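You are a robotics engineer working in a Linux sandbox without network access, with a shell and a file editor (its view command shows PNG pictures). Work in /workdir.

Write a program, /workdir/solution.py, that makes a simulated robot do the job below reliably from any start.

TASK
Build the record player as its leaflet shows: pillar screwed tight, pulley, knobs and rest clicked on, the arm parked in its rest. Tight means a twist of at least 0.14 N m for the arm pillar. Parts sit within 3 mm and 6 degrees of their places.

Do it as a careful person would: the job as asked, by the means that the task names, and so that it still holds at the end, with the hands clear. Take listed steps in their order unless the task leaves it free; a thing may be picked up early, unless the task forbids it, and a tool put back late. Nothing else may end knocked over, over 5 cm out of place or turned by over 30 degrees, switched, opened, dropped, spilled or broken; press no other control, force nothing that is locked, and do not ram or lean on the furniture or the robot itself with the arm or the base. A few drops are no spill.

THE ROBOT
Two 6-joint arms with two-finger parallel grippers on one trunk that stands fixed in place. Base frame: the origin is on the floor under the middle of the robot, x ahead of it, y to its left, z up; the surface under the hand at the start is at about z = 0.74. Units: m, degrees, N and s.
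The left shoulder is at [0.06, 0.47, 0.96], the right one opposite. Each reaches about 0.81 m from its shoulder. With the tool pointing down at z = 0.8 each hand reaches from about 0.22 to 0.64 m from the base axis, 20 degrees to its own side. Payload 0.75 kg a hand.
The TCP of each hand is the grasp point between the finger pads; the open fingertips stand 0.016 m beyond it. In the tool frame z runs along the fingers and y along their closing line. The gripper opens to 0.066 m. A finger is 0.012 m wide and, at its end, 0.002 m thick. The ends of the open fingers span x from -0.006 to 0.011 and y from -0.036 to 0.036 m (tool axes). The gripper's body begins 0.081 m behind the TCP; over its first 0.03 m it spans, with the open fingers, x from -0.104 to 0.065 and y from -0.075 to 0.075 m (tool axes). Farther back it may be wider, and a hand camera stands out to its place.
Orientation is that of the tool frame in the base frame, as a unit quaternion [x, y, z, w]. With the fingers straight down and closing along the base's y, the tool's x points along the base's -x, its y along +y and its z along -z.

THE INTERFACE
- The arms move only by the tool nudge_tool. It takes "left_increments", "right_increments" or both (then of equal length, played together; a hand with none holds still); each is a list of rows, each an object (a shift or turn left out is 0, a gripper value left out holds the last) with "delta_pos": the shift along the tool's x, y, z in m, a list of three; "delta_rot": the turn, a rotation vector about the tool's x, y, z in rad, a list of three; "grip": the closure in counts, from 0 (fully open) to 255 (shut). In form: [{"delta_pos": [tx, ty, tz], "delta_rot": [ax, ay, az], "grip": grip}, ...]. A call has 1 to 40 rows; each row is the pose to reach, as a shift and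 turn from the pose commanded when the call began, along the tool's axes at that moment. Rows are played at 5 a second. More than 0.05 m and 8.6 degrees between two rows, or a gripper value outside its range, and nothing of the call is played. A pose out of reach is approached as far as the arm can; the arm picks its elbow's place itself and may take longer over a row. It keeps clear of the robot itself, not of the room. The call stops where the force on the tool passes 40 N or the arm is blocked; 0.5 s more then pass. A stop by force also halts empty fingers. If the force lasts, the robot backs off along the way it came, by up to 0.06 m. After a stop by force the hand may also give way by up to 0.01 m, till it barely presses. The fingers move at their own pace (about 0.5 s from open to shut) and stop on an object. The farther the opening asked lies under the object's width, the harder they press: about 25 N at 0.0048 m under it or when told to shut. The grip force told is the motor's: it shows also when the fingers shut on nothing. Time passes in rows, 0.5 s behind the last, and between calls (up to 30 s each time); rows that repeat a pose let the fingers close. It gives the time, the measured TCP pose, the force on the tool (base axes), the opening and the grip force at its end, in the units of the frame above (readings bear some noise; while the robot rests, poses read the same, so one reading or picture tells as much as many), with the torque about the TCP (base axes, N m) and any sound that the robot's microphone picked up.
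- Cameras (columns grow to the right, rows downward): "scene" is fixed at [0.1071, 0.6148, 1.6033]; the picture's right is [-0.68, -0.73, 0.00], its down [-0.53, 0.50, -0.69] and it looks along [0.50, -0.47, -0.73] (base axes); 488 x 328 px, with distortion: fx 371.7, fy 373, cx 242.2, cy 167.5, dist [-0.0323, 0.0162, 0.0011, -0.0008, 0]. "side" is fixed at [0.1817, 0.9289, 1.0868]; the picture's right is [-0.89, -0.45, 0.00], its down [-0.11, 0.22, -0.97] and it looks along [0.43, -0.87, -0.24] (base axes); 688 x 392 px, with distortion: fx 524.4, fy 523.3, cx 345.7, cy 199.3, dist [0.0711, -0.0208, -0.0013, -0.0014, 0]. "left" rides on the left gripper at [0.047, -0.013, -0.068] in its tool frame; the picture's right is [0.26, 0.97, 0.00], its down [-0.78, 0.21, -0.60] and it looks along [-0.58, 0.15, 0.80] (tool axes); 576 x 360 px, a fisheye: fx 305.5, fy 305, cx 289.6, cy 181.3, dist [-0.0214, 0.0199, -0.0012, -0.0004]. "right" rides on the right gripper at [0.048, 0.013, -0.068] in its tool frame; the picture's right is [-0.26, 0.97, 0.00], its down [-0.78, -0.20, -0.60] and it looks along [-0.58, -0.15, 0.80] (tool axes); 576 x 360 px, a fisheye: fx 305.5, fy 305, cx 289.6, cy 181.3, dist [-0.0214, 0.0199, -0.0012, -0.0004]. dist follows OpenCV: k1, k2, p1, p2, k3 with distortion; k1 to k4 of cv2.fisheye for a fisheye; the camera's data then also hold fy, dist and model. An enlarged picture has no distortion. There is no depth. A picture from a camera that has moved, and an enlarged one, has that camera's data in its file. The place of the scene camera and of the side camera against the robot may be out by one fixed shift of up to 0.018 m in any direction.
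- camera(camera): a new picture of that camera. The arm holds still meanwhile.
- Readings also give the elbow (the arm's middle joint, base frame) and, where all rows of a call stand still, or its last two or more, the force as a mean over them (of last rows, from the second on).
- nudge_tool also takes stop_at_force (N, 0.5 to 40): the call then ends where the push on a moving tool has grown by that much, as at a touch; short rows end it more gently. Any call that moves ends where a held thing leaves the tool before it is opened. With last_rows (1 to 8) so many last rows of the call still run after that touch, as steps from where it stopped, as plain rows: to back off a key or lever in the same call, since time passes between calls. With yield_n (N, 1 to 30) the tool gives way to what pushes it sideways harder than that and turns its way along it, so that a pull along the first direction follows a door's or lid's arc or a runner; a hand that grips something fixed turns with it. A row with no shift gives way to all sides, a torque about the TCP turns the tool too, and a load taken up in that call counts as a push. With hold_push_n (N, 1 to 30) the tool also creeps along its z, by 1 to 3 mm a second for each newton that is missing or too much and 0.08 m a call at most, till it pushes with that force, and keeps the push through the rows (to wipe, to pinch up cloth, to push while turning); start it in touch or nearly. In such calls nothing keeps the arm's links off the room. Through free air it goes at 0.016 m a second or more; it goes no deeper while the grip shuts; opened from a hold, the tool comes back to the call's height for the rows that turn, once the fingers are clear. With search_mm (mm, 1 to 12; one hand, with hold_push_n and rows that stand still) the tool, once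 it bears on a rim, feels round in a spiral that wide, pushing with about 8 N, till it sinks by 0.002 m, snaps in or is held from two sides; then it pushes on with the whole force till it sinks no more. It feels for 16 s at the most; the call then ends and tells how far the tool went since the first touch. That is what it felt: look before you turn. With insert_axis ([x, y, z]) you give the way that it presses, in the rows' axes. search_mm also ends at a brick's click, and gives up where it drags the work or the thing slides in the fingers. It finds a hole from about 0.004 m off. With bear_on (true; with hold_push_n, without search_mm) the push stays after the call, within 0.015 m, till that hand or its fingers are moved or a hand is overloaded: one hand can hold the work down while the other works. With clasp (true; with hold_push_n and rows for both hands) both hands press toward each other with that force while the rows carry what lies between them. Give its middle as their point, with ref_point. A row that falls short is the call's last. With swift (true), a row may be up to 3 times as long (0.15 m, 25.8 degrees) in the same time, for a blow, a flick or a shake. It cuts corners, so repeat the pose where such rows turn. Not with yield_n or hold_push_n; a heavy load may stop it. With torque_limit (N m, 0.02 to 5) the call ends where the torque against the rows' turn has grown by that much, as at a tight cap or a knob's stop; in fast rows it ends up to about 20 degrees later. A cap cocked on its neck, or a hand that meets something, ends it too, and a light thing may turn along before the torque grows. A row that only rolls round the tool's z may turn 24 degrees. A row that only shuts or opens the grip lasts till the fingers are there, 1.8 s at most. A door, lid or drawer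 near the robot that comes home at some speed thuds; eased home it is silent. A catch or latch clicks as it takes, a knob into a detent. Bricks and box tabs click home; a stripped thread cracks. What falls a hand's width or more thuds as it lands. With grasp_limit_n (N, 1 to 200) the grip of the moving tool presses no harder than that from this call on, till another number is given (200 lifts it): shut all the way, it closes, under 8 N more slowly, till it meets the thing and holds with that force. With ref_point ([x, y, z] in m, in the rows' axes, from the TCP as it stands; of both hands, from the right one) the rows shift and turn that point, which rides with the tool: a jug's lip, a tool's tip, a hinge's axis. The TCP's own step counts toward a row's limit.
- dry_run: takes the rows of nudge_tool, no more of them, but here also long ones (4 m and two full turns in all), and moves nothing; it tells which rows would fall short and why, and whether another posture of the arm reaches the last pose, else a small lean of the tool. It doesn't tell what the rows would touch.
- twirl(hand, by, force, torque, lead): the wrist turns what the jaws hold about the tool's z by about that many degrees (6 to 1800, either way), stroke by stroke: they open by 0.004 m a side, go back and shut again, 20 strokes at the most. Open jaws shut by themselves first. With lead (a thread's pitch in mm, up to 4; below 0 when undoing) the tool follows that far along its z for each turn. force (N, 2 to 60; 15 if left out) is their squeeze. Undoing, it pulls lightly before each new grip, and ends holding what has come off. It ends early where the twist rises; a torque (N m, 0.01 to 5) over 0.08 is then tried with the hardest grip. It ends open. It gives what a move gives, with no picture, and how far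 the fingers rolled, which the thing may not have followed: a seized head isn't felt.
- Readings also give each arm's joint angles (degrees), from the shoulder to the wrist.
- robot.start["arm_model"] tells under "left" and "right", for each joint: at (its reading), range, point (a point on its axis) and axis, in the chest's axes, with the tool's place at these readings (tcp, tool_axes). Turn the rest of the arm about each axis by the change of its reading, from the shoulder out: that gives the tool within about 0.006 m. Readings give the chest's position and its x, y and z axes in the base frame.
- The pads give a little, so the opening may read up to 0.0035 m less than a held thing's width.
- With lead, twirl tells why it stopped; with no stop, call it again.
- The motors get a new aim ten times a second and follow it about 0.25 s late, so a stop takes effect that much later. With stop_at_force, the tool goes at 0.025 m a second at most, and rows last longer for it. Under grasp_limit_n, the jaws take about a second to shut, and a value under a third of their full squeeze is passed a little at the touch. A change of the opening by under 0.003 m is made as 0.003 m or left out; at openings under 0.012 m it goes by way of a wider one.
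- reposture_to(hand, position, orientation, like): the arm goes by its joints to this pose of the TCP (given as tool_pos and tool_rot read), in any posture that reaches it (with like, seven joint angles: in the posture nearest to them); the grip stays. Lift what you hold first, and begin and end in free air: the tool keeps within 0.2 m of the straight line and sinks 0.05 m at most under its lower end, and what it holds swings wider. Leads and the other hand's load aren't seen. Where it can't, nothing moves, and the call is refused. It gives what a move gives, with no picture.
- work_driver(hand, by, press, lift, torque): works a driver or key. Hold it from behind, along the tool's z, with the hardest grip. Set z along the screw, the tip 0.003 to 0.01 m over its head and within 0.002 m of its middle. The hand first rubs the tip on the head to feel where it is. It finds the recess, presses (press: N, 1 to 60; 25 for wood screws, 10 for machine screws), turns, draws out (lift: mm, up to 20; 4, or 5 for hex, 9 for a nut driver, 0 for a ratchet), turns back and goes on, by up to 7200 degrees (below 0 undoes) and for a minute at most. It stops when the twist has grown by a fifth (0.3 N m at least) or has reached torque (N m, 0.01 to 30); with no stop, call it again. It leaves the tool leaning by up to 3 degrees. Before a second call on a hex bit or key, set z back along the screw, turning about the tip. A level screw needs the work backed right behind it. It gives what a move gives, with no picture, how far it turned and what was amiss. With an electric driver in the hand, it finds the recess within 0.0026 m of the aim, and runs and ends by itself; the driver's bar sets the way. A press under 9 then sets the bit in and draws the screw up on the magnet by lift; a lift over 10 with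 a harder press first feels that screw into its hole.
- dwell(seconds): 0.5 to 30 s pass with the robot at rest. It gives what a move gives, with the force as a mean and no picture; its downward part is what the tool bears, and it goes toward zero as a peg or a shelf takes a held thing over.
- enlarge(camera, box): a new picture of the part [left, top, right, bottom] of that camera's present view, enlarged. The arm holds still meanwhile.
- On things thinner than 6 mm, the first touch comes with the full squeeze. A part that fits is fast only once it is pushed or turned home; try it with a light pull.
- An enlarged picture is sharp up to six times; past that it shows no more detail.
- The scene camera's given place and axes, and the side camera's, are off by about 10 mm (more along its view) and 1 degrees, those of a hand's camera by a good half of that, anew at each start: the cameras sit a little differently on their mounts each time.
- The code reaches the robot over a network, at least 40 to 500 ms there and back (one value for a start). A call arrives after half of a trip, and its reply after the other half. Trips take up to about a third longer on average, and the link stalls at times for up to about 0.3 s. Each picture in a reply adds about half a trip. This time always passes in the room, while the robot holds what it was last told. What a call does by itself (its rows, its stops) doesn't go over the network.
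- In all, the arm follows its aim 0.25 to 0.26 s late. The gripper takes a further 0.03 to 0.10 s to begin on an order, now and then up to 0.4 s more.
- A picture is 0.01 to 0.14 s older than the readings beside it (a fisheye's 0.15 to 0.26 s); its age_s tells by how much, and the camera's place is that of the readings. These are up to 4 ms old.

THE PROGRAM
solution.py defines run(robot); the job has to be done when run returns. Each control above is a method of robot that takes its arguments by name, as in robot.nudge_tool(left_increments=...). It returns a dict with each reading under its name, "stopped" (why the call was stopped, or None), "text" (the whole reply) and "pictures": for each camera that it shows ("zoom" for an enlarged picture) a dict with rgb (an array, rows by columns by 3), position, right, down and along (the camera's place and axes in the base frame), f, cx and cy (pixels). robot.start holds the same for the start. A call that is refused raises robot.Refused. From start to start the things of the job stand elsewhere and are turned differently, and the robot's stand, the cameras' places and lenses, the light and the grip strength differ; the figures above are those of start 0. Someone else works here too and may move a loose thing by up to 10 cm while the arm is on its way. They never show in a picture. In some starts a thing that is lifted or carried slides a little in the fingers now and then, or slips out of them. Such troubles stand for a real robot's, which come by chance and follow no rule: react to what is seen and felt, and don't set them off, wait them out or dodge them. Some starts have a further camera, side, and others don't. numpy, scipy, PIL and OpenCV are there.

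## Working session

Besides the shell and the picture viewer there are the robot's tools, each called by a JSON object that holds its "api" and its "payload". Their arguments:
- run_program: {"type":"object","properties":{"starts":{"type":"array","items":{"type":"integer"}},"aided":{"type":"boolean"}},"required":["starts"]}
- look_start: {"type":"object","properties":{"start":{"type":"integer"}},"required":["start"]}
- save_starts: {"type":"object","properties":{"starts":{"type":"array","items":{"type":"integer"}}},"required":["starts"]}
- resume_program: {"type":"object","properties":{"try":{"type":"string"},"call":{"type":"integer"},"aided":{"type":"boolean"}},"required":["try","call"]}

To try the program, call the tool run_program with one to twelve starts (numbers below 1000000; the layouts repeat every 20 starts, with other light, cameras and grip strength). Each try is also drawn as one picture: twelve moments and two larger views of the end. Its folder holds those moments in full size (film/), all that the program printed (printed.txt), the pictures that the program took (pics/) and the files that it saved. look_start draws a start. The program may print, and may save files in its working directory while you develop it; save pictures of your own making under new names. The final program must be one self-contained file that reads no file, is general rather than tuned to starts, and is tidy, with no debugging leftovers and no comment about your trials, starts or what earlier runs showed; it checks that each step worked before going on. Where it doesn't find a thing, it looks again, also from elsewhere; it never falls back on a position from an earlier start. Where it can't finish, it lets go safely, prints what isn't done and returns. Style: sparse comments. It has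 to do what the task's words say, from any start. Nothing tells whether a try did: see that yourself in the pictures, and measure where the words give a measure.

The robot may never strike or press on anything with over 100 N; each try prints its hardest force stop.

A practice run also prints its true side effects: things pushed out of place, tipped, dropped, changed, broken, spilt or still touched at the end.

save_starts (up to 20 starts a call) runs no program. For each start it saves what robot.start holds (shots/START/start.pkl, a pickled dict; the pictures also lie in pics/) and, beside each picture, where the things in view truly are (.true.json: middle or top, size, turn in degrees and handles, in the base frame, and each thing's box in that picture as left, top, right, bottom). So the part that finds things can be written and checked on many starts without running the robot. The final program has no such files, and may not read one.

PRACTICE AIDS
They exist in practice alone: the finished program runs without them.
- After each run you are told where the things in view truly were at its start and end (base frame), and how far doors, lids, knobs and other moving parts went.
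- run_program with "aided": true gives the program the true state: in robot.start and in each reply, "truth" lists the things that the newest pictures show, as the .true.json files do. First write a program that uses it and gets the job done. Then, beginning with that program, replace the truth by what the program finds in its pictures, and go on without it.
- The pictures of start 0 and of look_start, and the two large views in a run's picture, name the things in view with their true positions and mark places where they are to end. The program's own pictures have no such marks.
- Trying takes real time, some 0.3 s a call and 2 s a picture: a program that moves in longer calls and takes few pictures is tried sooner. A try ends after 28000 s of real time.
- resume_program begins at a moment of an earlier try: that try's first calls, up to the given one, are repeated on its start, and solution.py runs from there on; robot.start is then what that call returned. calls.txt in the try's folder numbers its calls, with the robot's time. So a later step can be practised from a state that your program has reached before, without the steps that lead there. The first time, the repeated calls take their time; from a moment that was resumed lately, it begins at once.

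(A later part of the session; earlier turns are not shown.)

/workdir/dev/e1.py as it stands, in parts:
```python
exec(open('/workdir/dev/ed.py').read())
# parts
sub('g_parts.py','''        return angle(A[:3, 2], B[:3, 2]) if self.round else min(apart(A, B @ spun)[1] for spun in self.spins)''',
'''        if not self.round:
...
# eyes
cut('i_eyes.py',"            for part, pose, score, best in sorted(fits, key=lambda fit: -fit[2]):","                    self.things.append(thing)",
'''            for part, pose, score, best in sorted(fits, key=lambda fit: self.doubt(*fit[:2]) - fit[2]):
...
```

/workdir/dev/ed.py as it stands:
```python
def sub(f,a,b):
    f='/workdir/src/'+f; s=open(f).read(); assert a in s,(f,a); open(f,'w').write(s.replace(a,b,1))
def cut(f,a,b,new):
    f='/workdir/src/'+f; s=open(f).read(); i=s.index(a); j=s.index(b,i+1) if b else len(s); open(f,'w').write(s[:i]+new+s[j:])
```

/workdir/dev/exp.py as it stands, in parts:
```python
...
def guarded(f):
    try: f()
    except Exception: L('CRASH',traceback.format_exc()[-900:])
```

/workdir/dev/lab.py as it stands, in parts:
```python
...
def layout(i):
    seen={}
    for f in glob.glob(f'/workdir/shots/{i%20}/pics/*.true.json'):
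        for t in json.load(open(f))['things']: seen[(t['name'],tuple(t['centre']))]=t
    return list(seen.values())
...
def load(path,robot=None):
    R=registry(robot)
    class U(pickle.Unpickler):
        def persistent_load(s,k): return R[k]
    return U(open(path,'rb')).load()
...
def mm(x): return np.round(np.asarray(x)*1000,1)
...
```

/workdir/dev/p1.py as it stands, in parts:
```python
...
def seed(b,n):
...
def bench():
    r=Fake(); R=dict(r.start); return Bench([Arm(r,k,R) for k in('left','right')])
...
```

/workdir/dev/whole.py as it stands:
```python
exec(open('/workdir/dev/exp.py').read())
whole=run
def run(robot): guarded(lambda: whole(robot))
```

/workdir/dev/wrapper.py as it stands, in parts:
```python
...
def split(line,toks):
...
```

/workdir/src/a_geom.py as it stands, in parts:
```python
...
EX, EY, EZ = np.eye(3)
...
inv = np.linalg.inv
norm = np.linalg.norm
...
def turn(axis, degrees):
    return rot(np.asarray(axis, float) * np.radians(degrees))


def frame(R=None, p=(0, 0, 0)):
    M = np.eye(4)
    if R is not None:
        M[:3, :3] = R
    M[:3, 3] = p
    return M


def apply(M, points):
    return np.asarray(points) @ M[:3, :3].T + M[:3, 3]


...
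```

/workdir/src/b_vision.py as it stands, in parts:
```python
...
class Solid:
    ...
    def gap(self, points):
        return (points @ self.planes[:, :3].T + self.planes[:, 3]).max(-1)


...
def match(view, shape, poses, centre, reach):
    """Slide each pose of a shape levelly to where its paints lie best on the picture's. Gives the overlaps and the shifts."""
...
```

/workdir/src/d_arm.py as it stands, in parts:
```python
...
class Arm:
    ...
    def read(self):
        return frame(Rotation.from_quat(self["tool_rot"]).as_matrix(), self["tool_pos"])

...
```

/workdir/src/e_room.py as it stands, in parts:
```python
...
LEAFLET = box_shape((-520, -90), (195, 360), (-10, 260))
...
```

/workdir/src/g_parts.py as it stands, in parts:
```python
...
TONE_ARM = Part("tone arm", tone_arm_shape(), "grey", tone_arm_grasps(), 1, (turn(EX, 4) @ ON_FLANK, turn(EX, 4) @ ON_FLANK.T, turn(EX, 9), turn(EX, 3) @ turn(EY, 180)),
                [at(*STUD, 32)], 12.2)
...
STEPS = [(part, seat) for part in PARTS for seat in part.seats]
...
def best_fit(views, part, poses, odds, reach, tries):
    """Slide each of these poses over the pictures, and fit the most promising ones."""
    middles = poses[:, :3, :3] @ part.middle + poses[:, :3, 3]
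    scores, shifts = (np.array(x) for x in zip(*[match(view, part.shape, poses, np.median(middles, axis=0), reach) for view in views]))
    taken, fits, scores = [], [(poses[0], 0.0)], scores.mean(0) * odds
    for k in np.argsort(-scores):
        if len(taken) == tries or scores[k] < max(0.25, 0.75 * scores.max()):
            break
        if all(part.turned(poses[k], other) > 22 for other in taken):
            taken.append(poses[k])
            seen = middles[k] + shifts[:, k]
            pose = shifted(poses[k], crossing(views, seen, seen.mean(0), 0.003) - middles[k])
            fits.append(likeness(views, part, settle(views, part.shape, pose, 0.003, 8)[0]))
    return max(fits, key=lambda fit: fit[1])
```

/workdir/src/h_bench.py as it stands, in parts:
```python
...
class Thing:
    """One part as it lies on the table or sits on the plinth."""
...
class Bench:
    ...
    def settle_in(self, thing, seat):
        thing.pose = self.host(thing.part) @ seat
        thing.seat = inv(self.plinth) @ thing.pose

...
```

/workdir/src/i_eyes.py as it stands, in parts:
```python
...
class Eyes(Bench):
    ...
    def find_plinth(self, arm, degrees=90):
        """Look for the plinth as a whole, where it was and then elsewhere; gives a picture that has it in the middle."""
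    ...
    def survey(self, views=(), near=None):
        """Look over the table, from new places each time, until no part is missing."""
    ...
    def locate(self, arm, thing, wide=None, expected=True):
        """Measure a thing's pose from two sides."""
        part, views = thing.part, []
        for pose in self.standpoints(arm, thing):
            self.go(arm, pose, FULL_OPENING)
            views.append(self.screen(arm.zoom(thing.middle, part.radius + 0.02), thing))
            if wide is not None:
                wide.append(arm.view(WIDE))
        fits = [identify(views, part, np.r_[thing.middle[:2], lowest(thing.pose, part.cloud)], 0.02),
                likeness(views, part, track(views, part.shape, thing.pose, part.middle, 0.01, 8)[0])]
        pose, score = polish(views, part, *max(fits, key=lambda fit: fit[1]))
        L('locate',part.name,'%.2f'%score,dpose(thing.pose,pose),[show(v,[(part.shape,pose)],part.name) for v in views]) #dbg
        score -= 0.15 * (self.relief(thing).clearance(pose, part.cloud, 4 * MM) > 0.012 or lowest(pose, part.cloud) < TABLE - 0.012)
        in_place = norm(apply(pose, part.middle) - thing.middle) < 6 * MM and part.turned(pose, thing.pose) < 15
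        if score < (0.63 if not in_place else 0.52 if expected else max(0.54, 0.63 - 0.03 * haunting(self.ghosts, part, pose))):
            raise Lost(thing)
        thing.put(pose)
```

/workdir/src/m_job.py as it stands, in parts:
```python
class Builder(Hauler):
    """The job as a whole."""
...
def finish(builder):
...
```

View /workdir/pics/m.png

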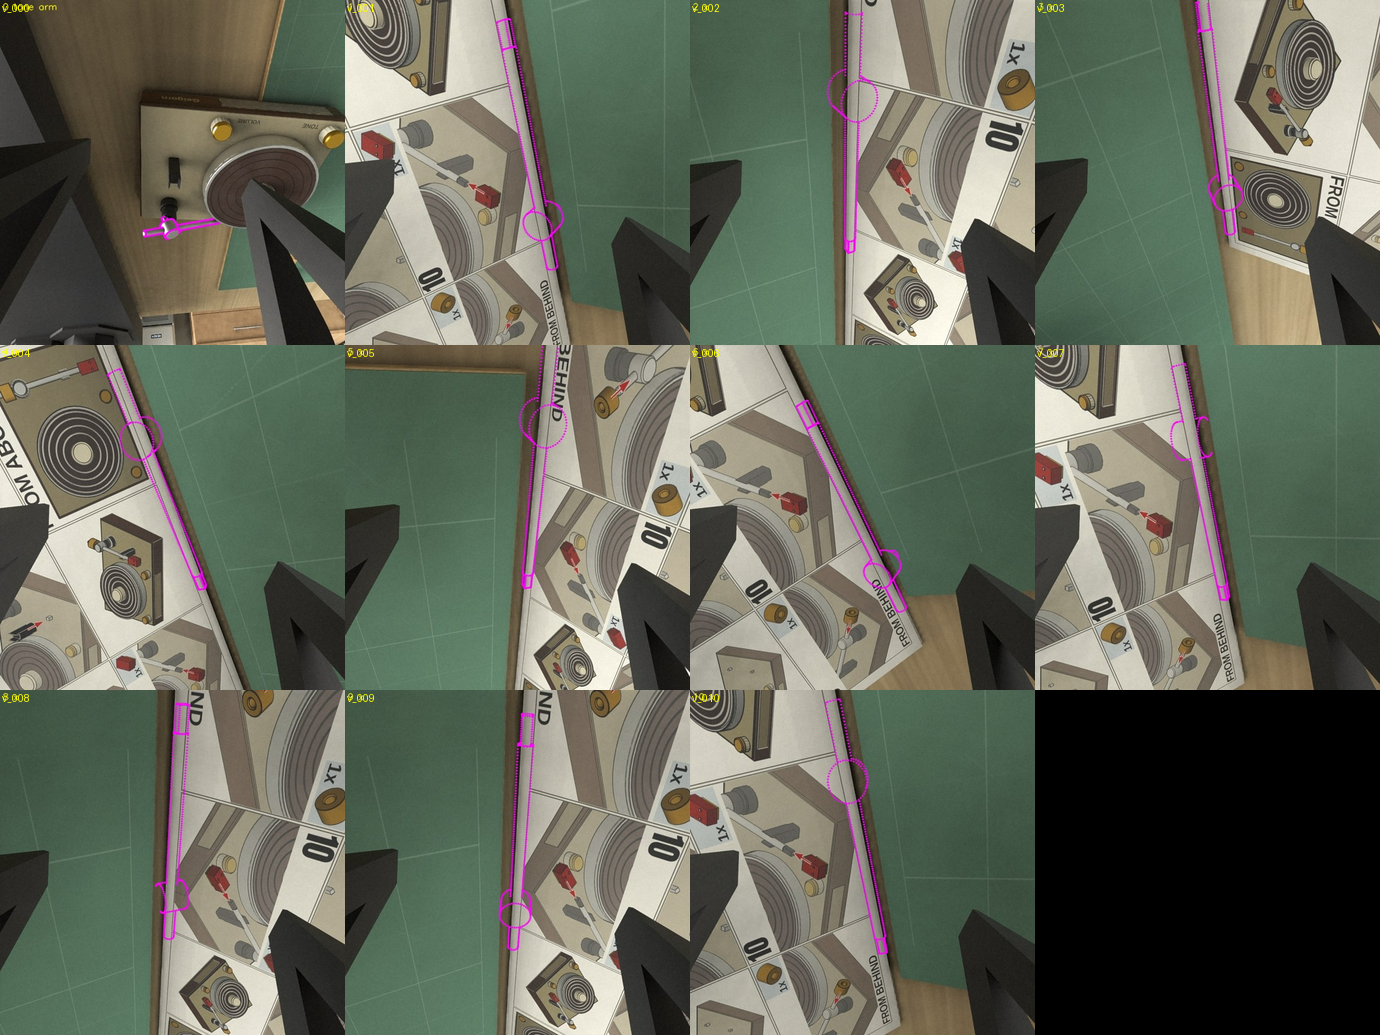

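```bash
cd /workdir && cat > /tmp/r5.py <<'E'
exec(open('/workdir/dev/p1.py').read().split("if __name__")[0])
b=bench()
for n in range(20):
    seed(b,n); t=[t for t in b.things if t.part is TONE_ARM]
    bt=[x for x in layout(n) if x['name']=='green work board']
    if t:
        B=b.board
        if B[0,1]<0: B=B@frame(turn(EZ,180))
        p=apply(inv(B),t[0].middle); print(n,len(bt),mm(p),'gap %.0f'%mm(LEAFLET.solids[0].gap(p)))
E
python /tmp/r5.py; grep -h "^locate tone arm" runs/03[6-9]_start*/log.txt runs/040_start*/log.txt 2>/dev/null | awk '{print $4}' | sort | uniq -c | tr '\n' ' '
```

```text
0 1 [288.  58.  14.] gap 378
1 1 [176.5 141.9   8. ] gap 266
2 1 [230.  95.   9.] gap 320
3 0 [ 323. -106.   10.] gap 413
4 0 [244.  56.   8.] gap 334
5 1 [ 359. -110.   10.] gap 449
6 1 [ 20. 158.   6.] gap 110
7 1 [274.  89.  14.] gap 364
8 1 [213. 112.  14.] gap 303
9 1 [ 362.3 -103.3   10. ] gap 452
10 1 [256.5  85.5  14. ] gap 346
11 1 [ 238. -131.    8.] gap 328
12 1 [229.4  84.4  10. ] gap 319
13 1 [255. 129.  10.] gap 345
14 1 [410.9 125.4   6. ] gap 501
15 1 [183.3  12.8  10. ] gap 273
16 1 [274.8 -44.2  16. ] gap 365
17 1 [ 104.5 -121.7    8. ] gap 317
18 1 [293. -23.  10.] gap 383
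19 1 [370. 141.   6.] gap 460
      1 0.57       1 0.67       1 0.68       2 0.69       1 0.70       4 0.71       3 0.72       2 0.73       5 0.74       1 0.75       6 0.76       7 0.77       4 0.78       6 0.79       4 0.80 
```

```bash
cd /workdir && cat > /tmp/e2.py <<'E'
exec(open('/workdir/dev/ed.py').read())
sub('i_eyes.py','''        in_place = norm(''','''        # The leaflet's pale margin looks like the tone arm's tube.
        score -= 0.15 * (part is TONE_ARM and LEAFLET.solids[0].gap(apply(inv(self.board) @ pose, part.middle)) < 0.035)
        in_place = norm(''')
E
python /tmp/e2.py; cat dev/exp.py; cat build.py; sed -n 1,60p src/d_arm.py | grep -n "class Arm" ; grep -n "class Arm" -A32 src/d_arm.py; cat src/l_haul.py | head -40
```

```text
exec(open('/workdir/dev/p1.py').read().split("if __name__")[0])
def resume(robot,run,n):
    spy=Spy(robot,n); j=load(f'/workdir/runs/{run}/ck_{n}.pkl',spy)
    R=j.arms[0].readings; old=[a.read() for a in j.arms]; R.update(spy.dwell(seconds=0.5))
    for o,a in zip(old,j.arms): a.command=a.read()@inv(o)@a.command
    return j
def guarded(f):
    try: f()
    except Exception: L('CRASH',traceback.format_exc()[-900:])
"""python build.py [dev] : write solution.py"""
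import glob,re,sys,shutil
if 'dev' in sys.argv: shutil.copy('dev/whole.py','solution.py'); sys.exit()
parts=[]
for f in sorted(glob.glob('src/[a-m]_*.py')):
    s=''.join(l for l in open(f) if not l.rstrip().endswith('#dbg'))
    parts.append(s.strip('\n'))
s='\n\n\n'.join(parts)+'\n'
s=s.replace('    finish(builder)\n\n\ndef finish(builder):\n','')
s=re.sub(r'        move = (Move\(.*\))\n        return move\n',r'        return \1\n',s)
s=re.sub(r'\n\n\n+(    (def |@))',r'\n\n\1',s); s=re.sub(r'\n{4,}','\n\n\n',s)
sys.path.insert(0,'dev'); import wrapper
s=wrapper.wrap(open('src/header.txt').read()+s)
compile(s,'solution.py','exec'); open('solution.py','w').write(s); print(len(s.splitlines()),'lines')
62:class Arm:
63-    """One arm with its camera. Poses are true ones: the joints' offsets and the camera's seat are taken out."""
64-
65-    def __init__(self, robot, side, readings):
66-        self.robot, self.side, self.readings = robot, side, readings
67-        self.sign = 1 if side == "left" else -1
68-        self.shoulder = np.array([0.06, 0.47 * self.sign, 0.96])
69-        self.lens = View(robot.start["pictures"][side])
70-        self.offsets = np.zeros(6)
71-        self.seat_error = np.zeros(6)
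72-        self.seats = [inv(self.read()) @ self.lens.told]
73-        self.command, self.slack, self.sag = self.read(), np.zeros(6), np.zeros(6)
74-        self.heard, self.green = "", None
75-        self.load, self.held, self.pinch = None, None, FULL_OPENING
76-
77-    def __getitem__(self, key):
78-        return np.array(self.readings[f"{self.side}_{key}"])
79-
80-    def read(self):
81-        return frame(Rotation.from_quat(self["tool_rot"]).as_matrix(), self["tool_pos"])
82-
83-    def angles(self, read):
84-        return joint_angles(self.shoulder, read)[0]
85-
86-    def correction(self, read, offsets=None):
87-        q = self.angles(read)
88-        return tool_pose(self.shoulder, q + (self.offsets if offsets is None else offsets)) @ inv(tool_pose(self.shoulder, q))
89-
90-    def true(self, read):
91-        return self.correction(read) @ read
92-
93-    def as_read(self, pose):
94-        return self.correction(pose, -self.offsets) @ pose
FEET = np.array(list(itertools.product((-0.105, 0.105), (-0.075, 0.075), (0,))))
SEATS = np.array([seat if part.host is None else part.host.seats[0] @ seat for part, seat in STEPS])
WORKPLACES = np.array([[seat[:3, 3], seat[:3, 3] + part.run_up + (part.host is not None) * part.middle] for seat, (part, _) in zip(SEATS, STEPS)])
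Handle = collections.namedtuple("Handle", "point width step fitted cost square", defaults=[False])
HANDLES = [Handle(np.array(point) * MM, width * MM, *rest) for point, width, *rest in (
    ((*BEARING, 1), 16.4, 4, False, 0), ((*IDLER_PIN, 4.5), 6, 1, False, 0.6), ((*KNOB_SHAFTS[0], 0), 6, 2, False, 0.8),
    ((*KNOB_SHAFTS[1], 0), 6, 3, False, 0.8), ((*STUD, 0), 8, 5, False, 0.6), ((*PEG, 0), 6.5, 6, False, 2, True),
    ((*BEARING, 26), 38.2, 4, True, 0.6))]
Pull = collections.namedtuple("Pull", "gain handle path blockers climbs")


def flat(poses, points):
    """Points as seen in the frame of each of many poses, in plan."""
    return ((points - poses[..., None, :3, 3]) @ poses[..., :3, :3])[..., :2]


class Hauler(Fitter):
    """Drawing the plinth along, so that the hands reach its places."""

    def done(self, index):
        return any(norm(thing.seat[:3, 3] - SEATS[index, :3, 3]) < 0.012 for thing in self.fitted(STEPS[index][0]))

    @staticmethod
    def slides(start, point):
        """The plinth's poses, each centimetre, when a point of it is pulled in each of many directions."""
        ways = 0.01 * spins(24)[:, :3, 0]
        poses = [np.tile(start, (len(ways), 1, 1))]
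        for _ in range(26):
            across = np.cross(EZ, poses[-1][:, :3, :3] @ (point * (1, 1, 0)))
            turned = 1.3 * (across * ways).sum(1) / (0.129 ** 2 + 1.69 * (across ** 2).sum(1))
            pose = poses[-1].copy()
            pose[:, :3, :3] = spin(2, np.degrees(turned)) @ pose[:, :3, :3]
            pose[:, :3, 3] += ways - turned[:, None] * across
            poses.append(pose)
        return np.stack(poses, 1)

    def distances(self, poses, points):
        """How far points of the plinth are from each shoulder, in plan."""
        places = points @ np.swapaxes(poses[..., :3, :3], -1, -2) + poses[..., None, :3, 3]
        return np.array([norm((places - arm.shoulder)[..., :2], axis=-1) for arm in self.arms])
```

```bash
cd /workdir && grep -n "def fit_fingers" -A30 src/f_calib.py | head -60; grep -n "seats" src/d_arm.py; cat > solution.py <<'E'
exec(open('/workdir/dev/exp.py').read())
def go(robot):
    spy=Spy(robot,620)
    s0=pickle.load(open('/workdir/shots/253/start.pkl','rb')); spy.start=s0
    b=Builder(spy); cal=pickle.load(open('/workdir/dev/cal253.pkl','rb'))
    b.arms[0].readings.update(spy.dwell(seconds=0.5))
    for a,c in zip(b.arms,cal):
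        a.offsets,a.seat_error,a.green=c; a.command=a.read()
    b.board=cal[2]; b.plinth=pickle.load(open('/workdir/dev/s253.pkl','rb'))[0]
    for part,seat in STEPS[:7]:
        t=Thing(part,None); b.things.append(t); b.settle_in(t,seat)
    b.active=b.arms[1]
    b.find_plinth(b.active,25); b.survey(near=np.array((0.32,-0.04,0.83)))
    finish(b)
def run(robot): guarded(lambda: go(robot))
E
cp /tmp/cal253.pkl /tmp/s253.pkl dev/
```

```text
45:def fit_fingers(arm, views):
46-    """The camera's seat on the hand, from where the open fingers show."""
47-    shape, own = finger_edges(FULL_OPENING), [copy.copy(view) for view in views]
48-    for view in own:
49-        view.pose, view.blockers = arm.mount, []
50-    shifts = grid(0.024, 0.0016, (EX, EY, EZ))
51-    pose = frame(None, shifts[sum(scan(view, shape, np.eye(4), shifts, 3) for view in own[:3]).argmax()])
52-    pose, met = refine(own, shape, pose, (6, 4, 3, 2, 2, 1.5), (0.01, 0.8))
53-    return offset(step(arm.mount, -arm.seat_error), inv(pose) @ arm.mount), met
54-
55-
56-def fit_board(views, guess, plinth):
57-    """The board's pose from the pictures of the hands."""
58-    level = ((0.03, 0.03, 1e-4), (0.01, 0.01, 2))
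59-    for view in views:
60-        view.block([(solid, plinth, 3 * MM) for solid in PLINTH.solids[:2]])
61-    pose = refine([view.only("green") for view in views], BOARD_RIM, guess, (90, 60, 40, 25, 15, 9), level)[0]
62-    return refine(views, BOARD_RIM, pose, (6, 4, 3), level)[0]
63-
64-
65-def solve_offsets(sightings, plinth, seats):
66-    """Adjust the arms' joint offsets and camera seats, and the plinth's pose, until all sightings of it agree."""
67-    def misfit(x):
68-        own, pose = dict(zip(seats, x[6:].reshape(-1, 12))), step(plinth, x[:6])
69-        errors = [np.r_[pose[2, 3] - PLATE, pose[:2, 2]] / (0.0008, 0.015, 0.015)]
70-        for arm, y in own.items():
71-            errors += [y[:6] / (0.5, 0.5, 0.5, 2.5, 2.5, 2.5), (y[6:] - seats[arm]) / np.repeat((0.5 * MM, 0.004), 3)]
72-        for arm, view, seen in sightings:
73-            camera = step(arm.correction(view.read, own[arm][:6]) @ view.told, own[arm][6:])
74-            e = offset(camera @ seen, pose) / np.repeat((0.3 * MM, 0.002), 3)
75-            errors.append(e / (1 + (e / 3) ** 2) ** 0.25)
72:        self.seats = [inv(self.read()) @ self.lens.told]
102:        seats = np.array(self.seats)
103:        return step(frame(Rotation.from_matrix(seats[:, :3, :3]).mean().as_matrix(), seats[:, :3, 3].mean(0)), self.seat_error)
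225:        self.seats.append(inv(view.read) @ view.told)
```

{"api": "resume_program", "payload": {"try": "042_start253", "call": 620}}

```text
start 253: the program ran to its end; ended at 1586 s after 209 calls; force stops 0; side effects: none; picture: runs/044_start253/film.png
truly, at the start (base frame, m): player plinth middle [0.566, -0.003, 0.779], turned 175.0 degrees; idler wheel middle [0.46, 0.317, 0.755], turned 37.0 degrees; turntable platter middle [0.64, 0.25, 0.77], turned -90.0 degrees; tone arm middle [0.714, -0.265, 0.76], turned -114.0 degrees; balance weight middle [0.615, -0.36, 0.762], turned -90.0 degrees; pickup head middle [0.513, -0.245, 0.759], turned 71.0 degrees; motor pulley middle [0.547, 0.402, 0.757], turned -143.0 degrees; arm pillar middle [0.57, -0.249, 0.766], turned 31.0 degrees; arm rest middle [0.442, -0.251, 0.757], turned -134.0 degrees; control knob middle [0.424, 0.146, 0.758], turned -52.0 degrees; control knob middle [0.491, 0.431, 0.753], turned -162.0 degrees; green work board middle [0.585, -0.01, 0.754], turned -90.0 degrees
truly, at the end (base frame, m): player plinth middle [0.376, 0.014, 0.775], turned 173.0 degrees; idler wheel middle [0.44, -0.041, 0.799], turned -44.0 degrees; turntable platter middle [0.413, 0.004, 0.812], turned -141.0 degrees; tone arm middle [0.293, 0.008, 0.82], turned 173.0 degrees; balance weight middle [0.285, -0.051, 0.825], turned 173.0 degrees; pickup head middle [0.302, 0.089, 0.823], turned 173.0 degrees; motor pulley middle [0.443, -0.016, 0.801], turned 180.0 degrees; arm pillar middle [0.289, -0.031, 0.801], turned 86.0 degrees; arm rest middle [0.298, 0.045, 0.807], turned -7.0 degrees; control knob middle [0.488, 0.077, 0.802], turned -31.0 degrees; control knob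 middle [0.354, 0.093, 0.796], turned 81.0 degrees
The record player is built.
```

```bash
cd /workdir && python build.py && md5sum solution.py && diff bak/solution_041.py solution.py; mkdir -p bak/0045 && cp src/* bak/0045/ && cp solution.py bak/solution_045.py; grep -nE "#dbg|\bL\(|checkpoint|open\(|pickle" solution.py; cat dev/chk.py; grep -E "TROUBLE|STEP|SEAT|found|^plan" runs/044_start253/log.txt | cut -c1-170
```

```text
2306 lines
8c171993791aff7d1287388ae52f8085  solution.py
1155c1155
<         self.depth, self.way, self.round, self.twins = depth * MM, way, folds > 2, []
---
>         self.depth, self.way, self.round, self.twins, self.propped = depth * MM, way, folds > 2, [], []
1233a1234
> TONE_ARM.propped = [spun @ TONE_ARM.lying(turn(EX, a) @ R) for a in (22, -22) for R in (UPRIGHT, ON_FLANK) for spun in spins(60)]
1259,1260c1260,1268
<     """The pose of a part that lies somewhere within reach of a place on the ground, and its likeness."""
<     poses = frame(None, place) @ part.attitudes
---
>     """The pose of a part that lies, or else leans on something, within reach of a place on the ground, and its likeness."""
>     fit = best_fit(views, part, frame(None, place) @ part.attitudes, part.odds, reach, tries)
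>     if fit[1] < 0.7 and part.propped:
>         return max(fit, best_fit(views, part, frame(None, place) @ part.propped, 1, reach, tries), key=lambda fit: fit[1])
>     return fit
> 
> 
> def best_fit(views, part, poses, odds, reach, tries):
>     """Slide each of these poses over the pictures, and fit the most promising ones."""
1262,1264c1270,1272
<     centre = np.r_[place[:2], np.median(middles[:, 2])]
<     scores, shifts = (np.array(x) for x in zip(*[match(view, part.shape, poses, centre, reach) for view in views]))
<     taken, fits, scores = [], [(poses[0], 0.0)], scores.mean(0) * part.odds
---
>     scores, shifts = (np.array(x)
>                       for x in zip(*[match(view, part.shape, poses, np.median(middles, axis=0), reach) for view in views]))
>     taken, fits, scores = [], [(poses[0], 0.0)], scores.mean(0) * odds
1693a1702,1703
>         # The leaflet's pale margin looks like the tone arm's tube.
>         score -= 0.15 * (part is TONE_ARM and LEAFLET.solids[0].gap(apply(inv(self.board) @ pose, part.middle)) < 0.035)
"""python dev/chk.py < text : residuals of the true end places against the finished player (rigid fit)."""
import re,sys,numpy as np
from scipy.spatial.transform import Rotation
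N={'player plinth':(0,0,-13),'idler wheel':(-71,46.6,8),'turntable platter':(-39.8,5,23),'tone arm':(80.3,16,36.6),'balance weight':(80.3,76,41.6),'pickup head':(80.3,-65,39),
   'motor pulley':(-71,20.8,10),'arm pillar':(80.3,55,17),'arm rest':(80.3,-22.1,24)}
K=[(-104.8,-75.8,10),(30.1,-75.8,10)]
for line in sys.stdin:
    if not line.strip(): continue
    tag,rest=line.split(None,1)
    v=np.array([float(x) for x in re.findall(r'-?\d+\.?\d*',rest)]).reshape(-1,4)
    names=list(N)+['knob','knob']; best=None
    P=v[:,:3]*(1000 if v[0,2]<2 else 1)
    for k in (K,K[::-1]):
        A=np.array(list(N.values())+k,float)
        R=Rotation.align_vectors(P-P.mean(0),A-A.mean(0))[0]; res=R.inv().apply(P-P.mean(0))-(A-A.mean(0))
        if best is None or np.abs(res).sum()<best[0]: best=(np.abs(res).sum(),res,R)
    res,R=best[1:]; d=np.linalg.norm(res,axis=1); yaw=(v[:,3]-v[0,3]+90)%180-90
    print(tag,'worst %.1f %s'%(d.max(),names[d.argmax()]),'| dz',' '.join('%.1f'%z for z in res[:,2]),'| yaw arm/weight/head/rest',yaw[[3,4,5,8]],'tilt %.1f'%np.degrees(np.arccos(R.as_matrix()[2,2])))
 found tone arm [319.9 -42.  815.6] tilt 22 0.74 1
 found pickup head [ 507.5 -243.5  759.4] tilt 1 0.81 4
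 found balance weight [ 613.8 -355.8  758.1] tilt 89 0.83 5
plan tone arm right goal cost 0.1 0.1 0.0 w22/30 tilt 15 8
SEAT tone arm short -1.0 beside 0.3 0.7 deg [-0.2  0.1 -0.6]
== CK STEP 7 tone arm call 717 t 1382 cpu 56 mem 328
plan balance weight right goal cost 0.0 0.3 0.0 w23/31 tilt 1 13
SEAT balance weight short 0.4 beside 2.0 0.9 deg [0.6 0.4 1.8]
== CK STEP 8 balance weight call 765 t 1464 cpu 62 mem 328
plan pickup head right goal cost 0.1 0.5 0.0 w18/26 tilt 14 15
SEAT pickup head short -0.2 beside 1.0 3.5 deg [-0.4  0.   0.2]
== CK STEP 9 pickup head call 814 t 1536 cpu 69 mem 328
SEAT tone arm short -0.3 beside 0.1 0.7 deg [0.  0.1 0. ]
SEAT balance weight short 0.2 beside 2.3 0.7 deg [0.5 0.2 2.1]
```

View /workdir/runs/044_start253/film.png

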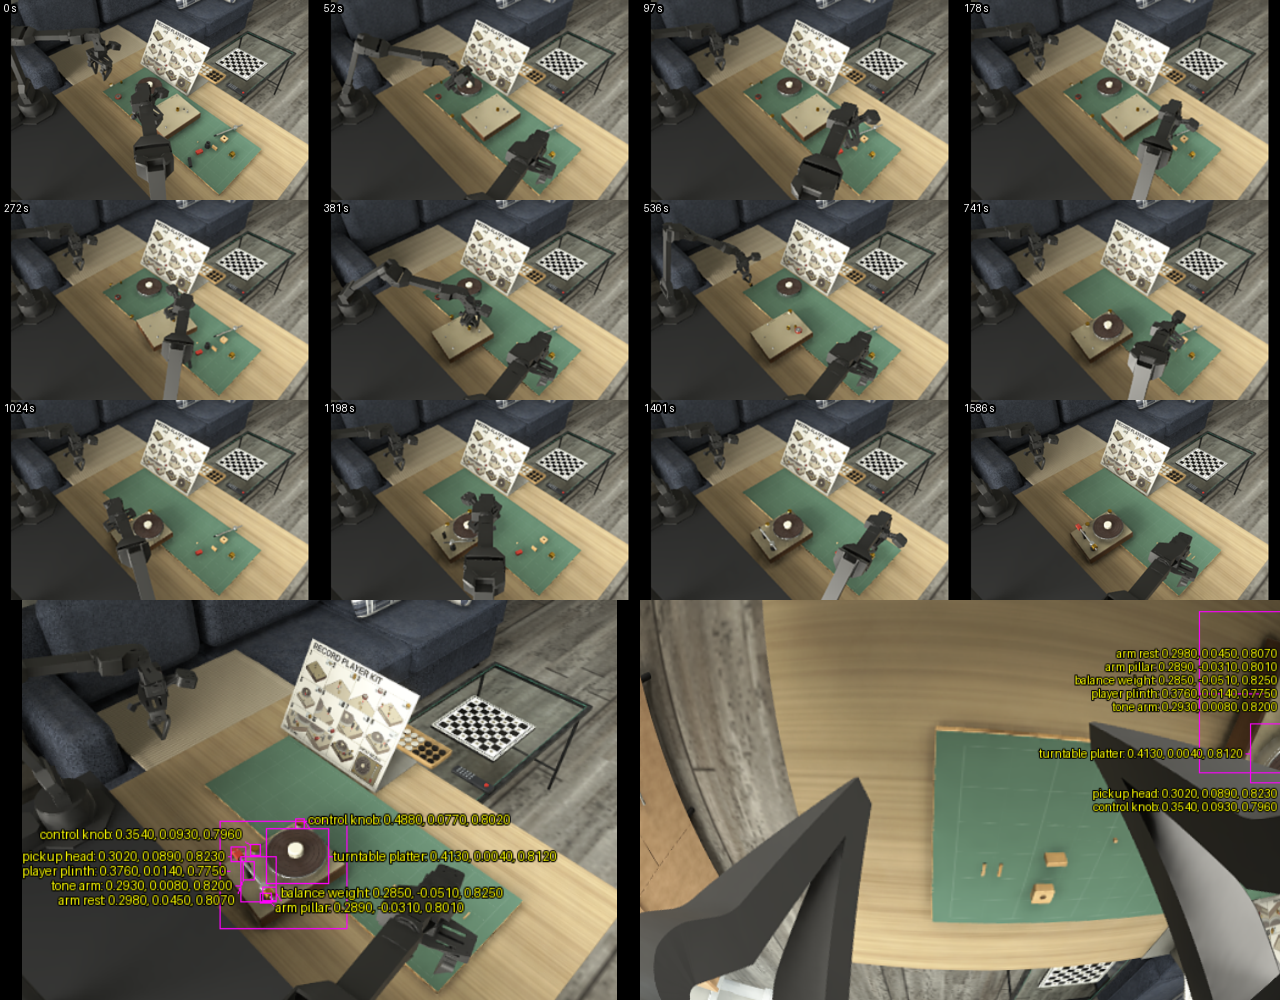

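```bash
cd /workdir && cat > /tmp/e3.py <<'E'
exec(open('/workdir/dev/ed.py').read())
sub('g_parts.py','''    scores, shifts = (np.array(x) for x in zip(*[match(view, part.shape, poses, np.median(middles, axis=0), reach) for view in views]))
''','''    centre = np.median(middles, axis=0)
    scores, shifts = (np.array(x) for x in zip(*[match(view, part.shape, poses, centre, reach) for view in views]))
''')
E
python /tmp/e3.py && python build.py && cp src/* bak/0045/ && cp solution.py bak/solution_045.py && md5sum solution.py && python -c "import solution; print(len(solution.TONE_ARM.propped))" && echo "253r 376 14 775 173 440 -41 799 -44 413 4 812 -141 293 8 820 173 285 -51 825 173 302 89 823 173 443 -16 801 180 289 -31 801 86 298 45 807 -7 488 77 802 -31 354 93 796 81" | python dev/chk.py; rm -rf __pycache__
```

```text
2306 lines
adef0fea777072664f68b24681d2be0a  solution.py
240
253r worst 1.0 arm rest | dz 0.6 0.1 -0.3 -0.3 -0.3 0.5 0.2 0.2 -0.6 -0.2 0.1 | yaw arm/weight/head/rest [0. 0. 0. 0.] tilt 2.7
```

{"api": "run_program", "payload": {"starts": [254,255,256,258,273,260,261,262]}}

```text
start 254: the program ran to its end; ended at 1387 s after 799 calls; force stops 0; side effects: none; picture: runs/045_start254/film.png
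truly, at the start (base frame, m): player plinth middle [0.535, -0.057, 0.779], turned -3.0 degrees; idler wheel middle [0.421, 0.153, 0.755], turned 122.0 degrees; turntable platter middle [0.602, 0.268, 0.77], turned -2.0 degrees; tone arm middle [0.675, -0.409, 0.756], turned 25.0 degrees; balance weight middle [0.58, -0.345, 0.762], turned -92.0 degrees; pickup head middle [0.513, -0.396, 0.759], turned -86.0 degrees; motor pulley middle [0.425, 0.373, 0.757], turned 12.0 degrees; arm pillar middle [0.701, -0.252, 0.766], turned -103.0 degrees; arm rest middle [0.687, -0.204, 0.757], turned -137.0 degrees; control knob middle [0.514, 0.406, 0.758], turned -1.0 degrees; control knob middle [0.439, 0.246, 0.758], turned -76.0 degrees; green work board middle [0.564, 0.006, 0.754], turned -92.0 degrees
truly, at the end (base frame, m): player plinth middle [0.377, 0.001, 0.775], turned -2.0 degrees; idler wheel middle [0.307, 0.05, 0.793], turned 104.0 degrees; turntable platter middle [0.335, 0.007, 0.809], turned -140.0 degrees; tone arm middle [0.455, 0.014, 0.829], turned -2.0 degrees; balance weight middle [0.456, 0.073, 0.834], turned -2.0 degrees; pickup head middle [0.453, -0.068, 0.831], turned 0.0 degrees; motor pulley middle [0.305, 0.024, 0.794], turned -39.0 degrees; arm pillar middle [0.457, 0.053, 0.809], turned -79.0 degrees; arm rest middle [0.454, -0.024, 0.816], turned 178.0 degrees; control knob middle [0.403, -0.076, 0.799], turned -64.0 degrees; control knob middle [0.268, -0.071, 0.792], turned 162.0 degrees
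The record player is built.

start 255: the program ran to its end; ended at 1501 s after 854 calls; force stops 2, the hardest at 42 N; side effects: none; picture: runs/045_start255/film.png
truly, at the start (base frame, m): player plinth middle [0.621, 0.074, 0.779], turned -92.0 degrees; idler wheel middle [0.423, 0.23, 0.755], turned 54.0 degrees; turntable platter middle [0.614, 0.319, 0.77], turned -89.0 degrees; tone arm middle [0.582, -0.125, 0.76], turned -67.0 degrees; balance weight middle [0.604, -0.291, 0.762], turned -89.0 degrees; pickup head middle [0.413, -0.258, 0.759], turned 110.0 degrees; motor pulley middle [0.44, 0.439, 0.757], turned -61.0 degrees; arm pillar middle [0.555, -0.264, 0.766], turned 93.0 degrees; arm rest middle [0.629, -0.246, 0.757], turned 68.0 degrees; control knob middle [0.427, 0.281, 0.758], turned 169.0 degrees; control knob middle [0.602, 0.455, 0.758], turned -50.0 degrees; green work board middle [0.566, 0.058, 0.754], turned -89.0 degrees
truly, at the end (base frame, m): player plinth middle [0.437, 0.012, 0.779], turned -119.0 degrees; idler wheel middle [0.511, 0.053, 0.8], turned 10.0 degrees; turntable platter middle [0.461, 0.045, 0.815], turned -118.0 degrees; tone arm middle [0.413, -0.066, 0.829], turned -118.0 degrees; balance weight middle [0.465, -0.094, 0.834], turned -118.0 degrees; pickup head middle [0.341, -0.027, 0.831], turned -118.0 degrees; motor pulley middle [0.489, 0.065, 0.802], turned -80.0 degrees; arm pillar middle [0.447, -0.084, 0.809], turned -26.0 degrees; arm rest middle [0.379, -0.047, 0.816], turned -118.0 degrees; control knob middle [0.42, 0.141, 0.802], turned 156.0 degrees; control knob middle [0.356, 0.022, 0.802], turned -106.0 degrees
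Trying again: the pulley is not home
Trying again: the pulley is not home
Trying again: the pulley is not home
Trying again: the knob is not home
Trying again: the arm rest is not home
The record player is built.

start 256: the program ran to its end; ended at 1453 s after 818 calls; force stops 0; side effects: none; picture: runs/045_start256/film.png
truly, at the start (base frame, m): player plinth middle [0.489, 0.072, 0.779], turned -91.0 degrees; idler wheel middle [0.43, 0.446, 0.755], turned 119.0 degrees; turntable platter middle [0.579, 0.391, 0.77], turned 144.0 degrees; tone arm middle [0.475, -0.203, 0.766], turned 80.0 degrees; balance weight middle [0.55, -0.279, 0.762], turned -91.0 degrees; pickup head middle [0.469, -0.331, 0.759], turned 156.0 degrees; motor pulley middle [0.385, 0.267, 0.757], turned -129.0 degrees; arm pillar middle [0.605, -0.093, 0.766], turned 39.0 degrees; arm rest middle [0.555, -0.079, 0.757], turned -146.0 degrees; control knob middle [0.363, 0.164, 0.758], turned 48.0 degrees; control knob middle [0.366, 0.336, 0.758], turned 13.0 degrees; green work board middle [0.524, 0.071, 0.754], turned -91.0 degrees
truly, at the end (base frame, m): player plinth middle [0.44, 0.049, 0.779], turned -137.0 degrees; idler wheel middle [0.524, 0.063, 0.8], turned -35.0 degrees; turntable platter middle [0.473, 0.072, 0.815], turned 109.0 degrees; tone arm middle [0.392, -0.017, 0.829], turned -137.0 degrees; balance weight middle [0.433, -0.061, 0.834], turned -137.0 degrees; pickup head middle [0.336, 0.042, 0.831], turned -136.0 degrees; motor pulley middle [0.506, 0.082, 0.802], turned -160.0 degrees; arm pillar middle [0.419, -0.046, 0.809], turned -97.0 degrees; arm rest middle [0.366, 0.011, 0.816], turned 43.0 degrees; control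 knob middle [0.465, 0.176, 0.802], turned 47.0 degrees; control knob middle [0.366, 0.084, 0.802], turned -19.0 degrees
Trying again: the pulley is not home
Trying again: stopped in row 18 (left hand): the held thing left the tool; the commanded pose is now the measured one
The record player is built.

start 258: the program ran to its end; ended at 1519 s after 780 calls; force stops 0; side effects: none; picture: runs/045_start258/film.png
truly, at the start (base frame, m): player plinth middle [0.505, -0.055, 0.779], turned -91.0 degrees; idler wheel middle [0.389, 0.418, 0.755], turned -159.0 degrees; turntable platter middle [0.586, 0.252, 0.77], turned -90.0 degrees; tone arm middle [0.508, -0.301, 0.76], turned 166.0 degrees; balance weight middle [0.561, -0.358, 0.762], turned -90.0 degrees; pickup head middle [0.524, -0.463, 0.756], turned -1.0 degrees; motor pulley middle [0.373, -0.077, 0.757], turned 96.0 degrees; arm pillar middle [0.371, 0.055, 0.766], turned -170.0 degrees; arm rest middle [0.561, -0.458, 0.747], turned -96.0 degrees; control knob middle [0.386, 0.187, 0.758], turned 147.0 degrees; control knob middle [0.435, 0.141, 0.758], turned -104.0 degrees; green work board middle [0.531, -0.008, 0.754], turned -90.0 degrees
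truly, at the end (base frame, m): player plinth middle [0.493, -0.058, 0.779], turned -97.0 degrees; idler wheel middle [0.548, 0.006, 0.8], turned -107.0 degrees; turntable platter middle [0.502, -0.02, 0.815], turned -98.0 degrees; tone arm middle [0.499, -0.14, 0.829], turned -97.0 degrees; balance weight middle [0.558, -0.147, 0.834], turned -97.0 degrees; pickup head middle [0.418, -0.13, 0.831], turned -96.0 degrees; motor pulley middle [0.522, 0.01, 0.802], turned 104.0 degrees; arm pillar middle [0.538, -0.145, 0.809], turned -47.0 degrees; arm rest middle [0.461, -0.135, 0.816], turned 84.0 degrees; control knob middle [0.414, -0.079, 0.802], turned 81.0 degrees; control knob middle [0.43, 0.055, 0.802], turned -111.0 degrees
The record player is built.

start 273: the program ran to its end; ended at 1342 s after 745 calls; force stops 0; side effects: none; picture: runs/045_start273/film.png
truly, at the start (base frame, m): player plinth middle [0.566, -0.003, 0.779], turned 176.0 degrees; idler wheel middle [0.46, 0.317, 0.755], turned 37.0 degrees; turntable platter middle [0.64, 0.25, 0.77], turned -90.0 degrees; tone arm middle [0.714, -0.265, 0.76], turned -114.0 degrees; balance weight middle [0.615, -0.36, 0.762], turned -90.0 degrees; pickup head middle [0.513, -0.245, 0.759], turned 71.0 degrees; motor pulley middle [0.547, 0.402, 0.757], turned -143.0 degrees; arm pillar middle [0.57, -0.249, 0.766], turned 31.0 degrees; arm rest middle [0.442, -0.251, 0.757], turned -134.0 degrees; control knob middle [0.424, 0.146, 0.758], turned -52.0 degrees; control knob middle [0.491, 0.431, 0.753], turned -162.0 degrees; green work board middle [0.585, -0.01, 0.754], turned -90.0 degrees
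truly, at the end (base frame, m): player plinth middle [0.367, 0.021, 0.775], turned 164.0 degrees; idler wheel middle [0.422, -0.043, 0.799], turned 112.0 degrees; turntable platter middle [0.402, 0.005, 0.813], turned -136.0 degrees; tone arm middle [0.284, 0.028, 0.82], turned 163.0 degrees; balance weight middle [0.267, -0.029, 0.825], turned 163.0 degrees; pickup head middle [0.307, 0.106, 0.823], turned 163.0 degrees; motor pulley middle [0.429, -0.019, 0.801], turned -148.0 degrees; arm pillar middle [0.274, -0.009, 0.801], turned 101.0 degrees; arm rest middle [0.295, 0.065, 0.808], turned -17.0 degrees; control knob middle [0.488, 0.065, 0.803], turned -8.0 degrees; control knob middle [0.359, 0.102, 0.796], turned 73.0 degrees
The record player is built.

start 260: the program ran to its end; ended at 1353 s after 768 calls; force stops 0; side effects: none; picture: runs/045_start260/film.png
truly, at the start (base frame, m): player plinth middle [0.576, 0.053, 0.779], turned -174.0 degrees; idler wheel middle [0.507, 0.289, 0.755], turned 61.0 degrees; turntable platter middle [0.64, 0.3, 0.77], turned -90.0 degrees; tone arm middle [0.643, -0.248, 0.764], turned 100.0 degrees; balance weight middle [0.615, -0.31, 0.762], turned -90.0 degrees; pickup head middle [0.421, -0.281, 0.759], turned -164.0 degrees; motor pulley middle [0.452, 0.328, 0.757], turned 115.0 degrees; arm pillar middle [0.665, -0.347, 0.766], turned 151.0 degrees; arm rest middle [0.643, -0.398, 0.755], turned -90.0 degrees; control knob middle [0.462, 0.385, 0.758], turned -155.0 degrees; control knob middle [0.503, 0.463, 0.758], turned 14.0 degrees; green work board middle [0.585, 0.04, 0.754], turned -90.0 degrees; record player kit leaflet middle [0.853, 0.32, 0.873], turned -90.0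 degrees
truly, at the end (base frame, m): player plinth middle [0.451, 0.054, 0.778], turned -152.0 degrees; idler wheel middle [0.534, 0.046, 0.802], turned 29.0 degrees; turntable platter middle [0.487, 0.068, 0.815], turned -123.0 degrees; tone arm middle [0.386, 0.003, 0.824], turned -152.0 degrees; balance weight middle [0.413, -0.05, 0.831], turned -152.0 degrees; pickup head middle [0.348, 0.075, 0.825], turned -153.0 degrees; motor pulley middle [0.523, 0.069, 0.803], turned 112.0 degrees; arm pillar middle [0.405, -0.032, 0.806], turned 91.0 degrees; arm rest middle [0.369, 0.036, 0.811], turned -151.0 degrees; control knob middle [0.507, 0.17, 0.802], turned -173.0 degrees; control knob middle [0.388, 0.107, 0.798], turned -31.0 degrees
Trying again: the pickup head is not home
The record player is built.

start 261: the program ran to its end; ended at 1426 s after 797 calls; force stops 0; side effects: none; picture: runs/045_start261/film.png
truly, at the start (base frame, m): player plinth middle [0.499, -0.08, 0.779], turned 177.0 degrees; idler wheel middle [0.42, 0.317, 0.755], turned 38.0 degrees; turntable platter middle [0.588, 0.239, 0.77], turned 1.0 degrees; tone arm middle [0.711, -0.241, 0.758], turned 71.0 degrees; balance weight middle [0.604, -0.416, 0.762], turned -89.0 degrees; pickup head middle [0.431, -0.348, 0.759], turned -112.0 degrees; motor pulley middle [0.478, 0.316, 0.757], turned -178.0 degrees; arm pillar middle [0.547, -0.366, 0.766], turned 118.0 degrees; arm rest middle [0.658, -0.141, 0.757], turned -170.0 degrees; control knob middle [0.415, 0.202, 0.758], turned 45.0 degrees; control knob middle [0.585, 0.359, 0.758], turned 31.0 degrees
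truly, at the end (base frame, m): player plinth middle [0.347, -0.033, 0.775], turned 178.0 degrees; idler wheel middle [0.415, -0.082, 0.799], turned -53.0 degrees; turntable platter middle [0.385, -0.039, 0.812], turned -90.0 degrees; tone arm middle [0.264, -0.045, 0.82], turned 178.0 degrees; balance weight middle [0.262, -0.105, 0.825], turned 178.0 degrees; pickup head middle [0.266, 0.036, 0.822], turned 178.0 degrees; motor pulley middle [0.416, -0.056, 0.801], turned 145.0 degrees; arm pillar middle [0.264, -0.085, 0.8], turned 26.0 degrees; arm rest middle [0.266, -0.008, 0.807], turned -2.0 degrees; control knob middle [0.453, 0.039, 0.802], turned 28.0 degrees; control knob middle [0.319, 0.044, 0.795], turned -15.0 degrees
Trying again: the pulley is not home
The record player is built.

start 262: the program ran to its end; ended at 1854 s after 956 calls; force stops 0; side effects: none; picture: runs/045_start262/film.png
truly, at the start (base frame, m): player plinth middle [0.571, -0.079, 0.779], turned -178.0 degrees; idler wheel middle [0.544, 0.146, 0.755], turned 113.0 degrees; turntable platter middle [0.631, 0.294, 0.77], turned -59.0 degrees; tone arm middle [0.68, -0.29, 0.759], turned 93.0 degrees; balance weight middle [0.615, -0.41, 0.762], turned -90.0 degrees; pickup head middle [0.557, -0.457, 0.759], turned -93.0 degrees; motor pulley middle [0.511, -0.199, 0.757], turned -170.0 degrees; arm pillar middle [0.38, -0.387, 0.752], turned 112.0 degrees; arm rest middle [0.436, -0.312, 0.757], turned -105.0 degrees; control knob middle [0.474, 0.264, 0.758], turned -73.0 degrees; control knob middle [0.395, 0.063, 0.751], turned -92.0 degrees; green work board middle [0.585, -0.06, 0.754], turned -90.0 degrees
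truly, at the end (base frame, m): player plinth middle [0.367, -0.066, 0.775], turned -156.0 degrees; idler wheel middle [0.45, -0.08, 0.8], turned 75.0 degrees; turntable platter middle [0.404, -0.055, 0.813], turned -101.0 degrees; tone arm middle [0.298, -0.114, 0.82], turned -156.0 degrees; balance weight middle [0.323, -0.169, 0.826], turned -156.0 degrees; pickup head middle [0.265, -0.04, 0.822], turned -156.0 degrees; motor pulley middle [0.44, -0.057, 0.802], turned 138.0 degrees; arm pillar middle [0.315, -0.149, 0.801], turned 20.0 degrees; arm rest middle [0.284, -0.079, 0.808], turned -156.0 degrees; control knob middle [0.308, -0.009, 0.795], turned -110.0 degrees; control knob middle [0.431, 0.045, 0.802], turned -158.0 degrees
Trying again: the idler wheel is no longer there
Trying again: the arm rest is not home
The record player is built.
```

```bash
cd /workdir && md5sum solution.py && python dev/chk.py <<'E'
254 377 1 775 -2 307 50 793 104 335 7 809 -140 455 14 829 -2 456 73 834 -2 453 -68 831 0 305 24 794 -39 457 53 809 -79 454 -24 816 178 403 -76 799 -64 268 -71 792 162
255 437 12 779 -119 511 53 800 10 461 45 815 -118 413 -66 829 -118 465 -94 834 -118 341 -27 831 -118 489 65 802 -80 447 -84 809 -26 379 -47 816 -118 420 141 802 156 356 22 802 -106
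256 440 49 779 -137 524 63 800 -35 473 72 815 109 392 -17 829 -137 433 -61 834 -137 336 42 831 -136 506 82 802 -160 419 -46 809 -97 366 11 816 43 465 176 802 47 366 84 802 -19
258 493 -58 779 -97 548 6 800 -107 502 -20 815 -98 499 -140 829 -97 558 -147 834 -97 418 -130 831 -96 522 10 802 104 538 -145 809 -47 461 -135 816 84 414 -79 802 81 430 55 802 -111
273 367 21 775 164 422 -43 799 112 402 5 813 -136 284 28 820 163 267 -29 825 163 307 106 823 163 429 -19 801 -148 274 -9 801 101 295 65 808 -17 488 65 803 -8 359 102 796 73
260 451 54 778 -152 534 46 802 29 487 68 815 -123 386 3 824 -152 413 -50 831 -152 348 75 825 -153 523 69 803 112 405 -32 806 91 369 36 811 -151 507 170 802 -173 388 107 798 -31
261 347 -33 775 178 415 -82 799 -53 385 -39 812 -90 264 -45 820 178 262 -105 825 178 266 36 822 178 416 -56 801 145 264 -85 800 26 266 -8 807 -2 453 39 802 28 319 44 795 -15
262 367 -66 775 -156 450 -80 800 75 404 -55 813 -101 298 -114 820 -156 323 -169 826 -156 265 -40 822 -156 440 -57 802 138 315 -149 801 20 284 -79 808 -156 308 -9 795 -110 431 45 802 -158
E
grep -n -i "stop\|force" runs/045_start255/calls.txt | head
```

```text
adef0fea777072664f68b24681d2be0a  solution.py
254 worst 1.4 pickup head | dz -0.0 0.4 0.1 0.2 -0.1 0.3 -0.4 -0.4 0.1 -0.0 -0.0 | yaw arm/weight/head/rest [0. 0. 2. 0.] tilt 3.0
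255 worst 0.8 turntable platter | dz -0.1 -0.1 -0.0 0.2 0.1 -0.0 -0.0 -0.2 -0.1 0.2 0.0 | yaw arm/weight/head/rest [1. 1. 1. 1.] tilt 0.1
256 worst 0.9 pickup head | dz -0.1 -0.1 -0.0 0.2 0.1 -0.0 -0.0 -0.2 -0.1 0.2 0.0 | yaw arm/weight/head/rest [0. 0. 1. 0.] tilt 0.1
258 worst 0.8 turntable platter | dz -0.1 -0.1 -0.1 0.2 0.1 0.0 -0.1 -0.2 -0.1 0.1 0.2 | yaw arm/weight/head/rest [0. 0. 1. 1.] tilt 0.1
273 worst 0.9 turntable platter | dz 0.3 -0.1 0.4 -0.4 -0.2 0.0 -0.1 0.3 0.1 0.1 -0.4 | yaw arm/weight/head/rest [-1. -1. -1. -1.] tilt 2.8
260 worst 0.8 tone arm | dz 0.6 0.1 0.2 -0.6 0.0 -0.1 -0.3 0.0 -0.2 -0.2 0.4 | yaw arm/weight/head/rest [ 0.  0. -1.  1.] tilt 2.4
261 worst 1.0 pickup head | dz 0.8 -0.1 -0.3 0.2 -0.2 0.3 0.1 -0.5 -0.0 -0.1 -0.2 | yaw arm/weight/head/rest [0. 0. 0. 0.] tilt 2.9
262 worst 0.8 arm rest | dz 0.2 0.1 0.1 -0.4 -0.1 0.1 0.3 -0.3 0.6 -0.4 -0.3 | yaw arm/weight/head/rest [0. 0. 0. 0.] tilt 3.0
```

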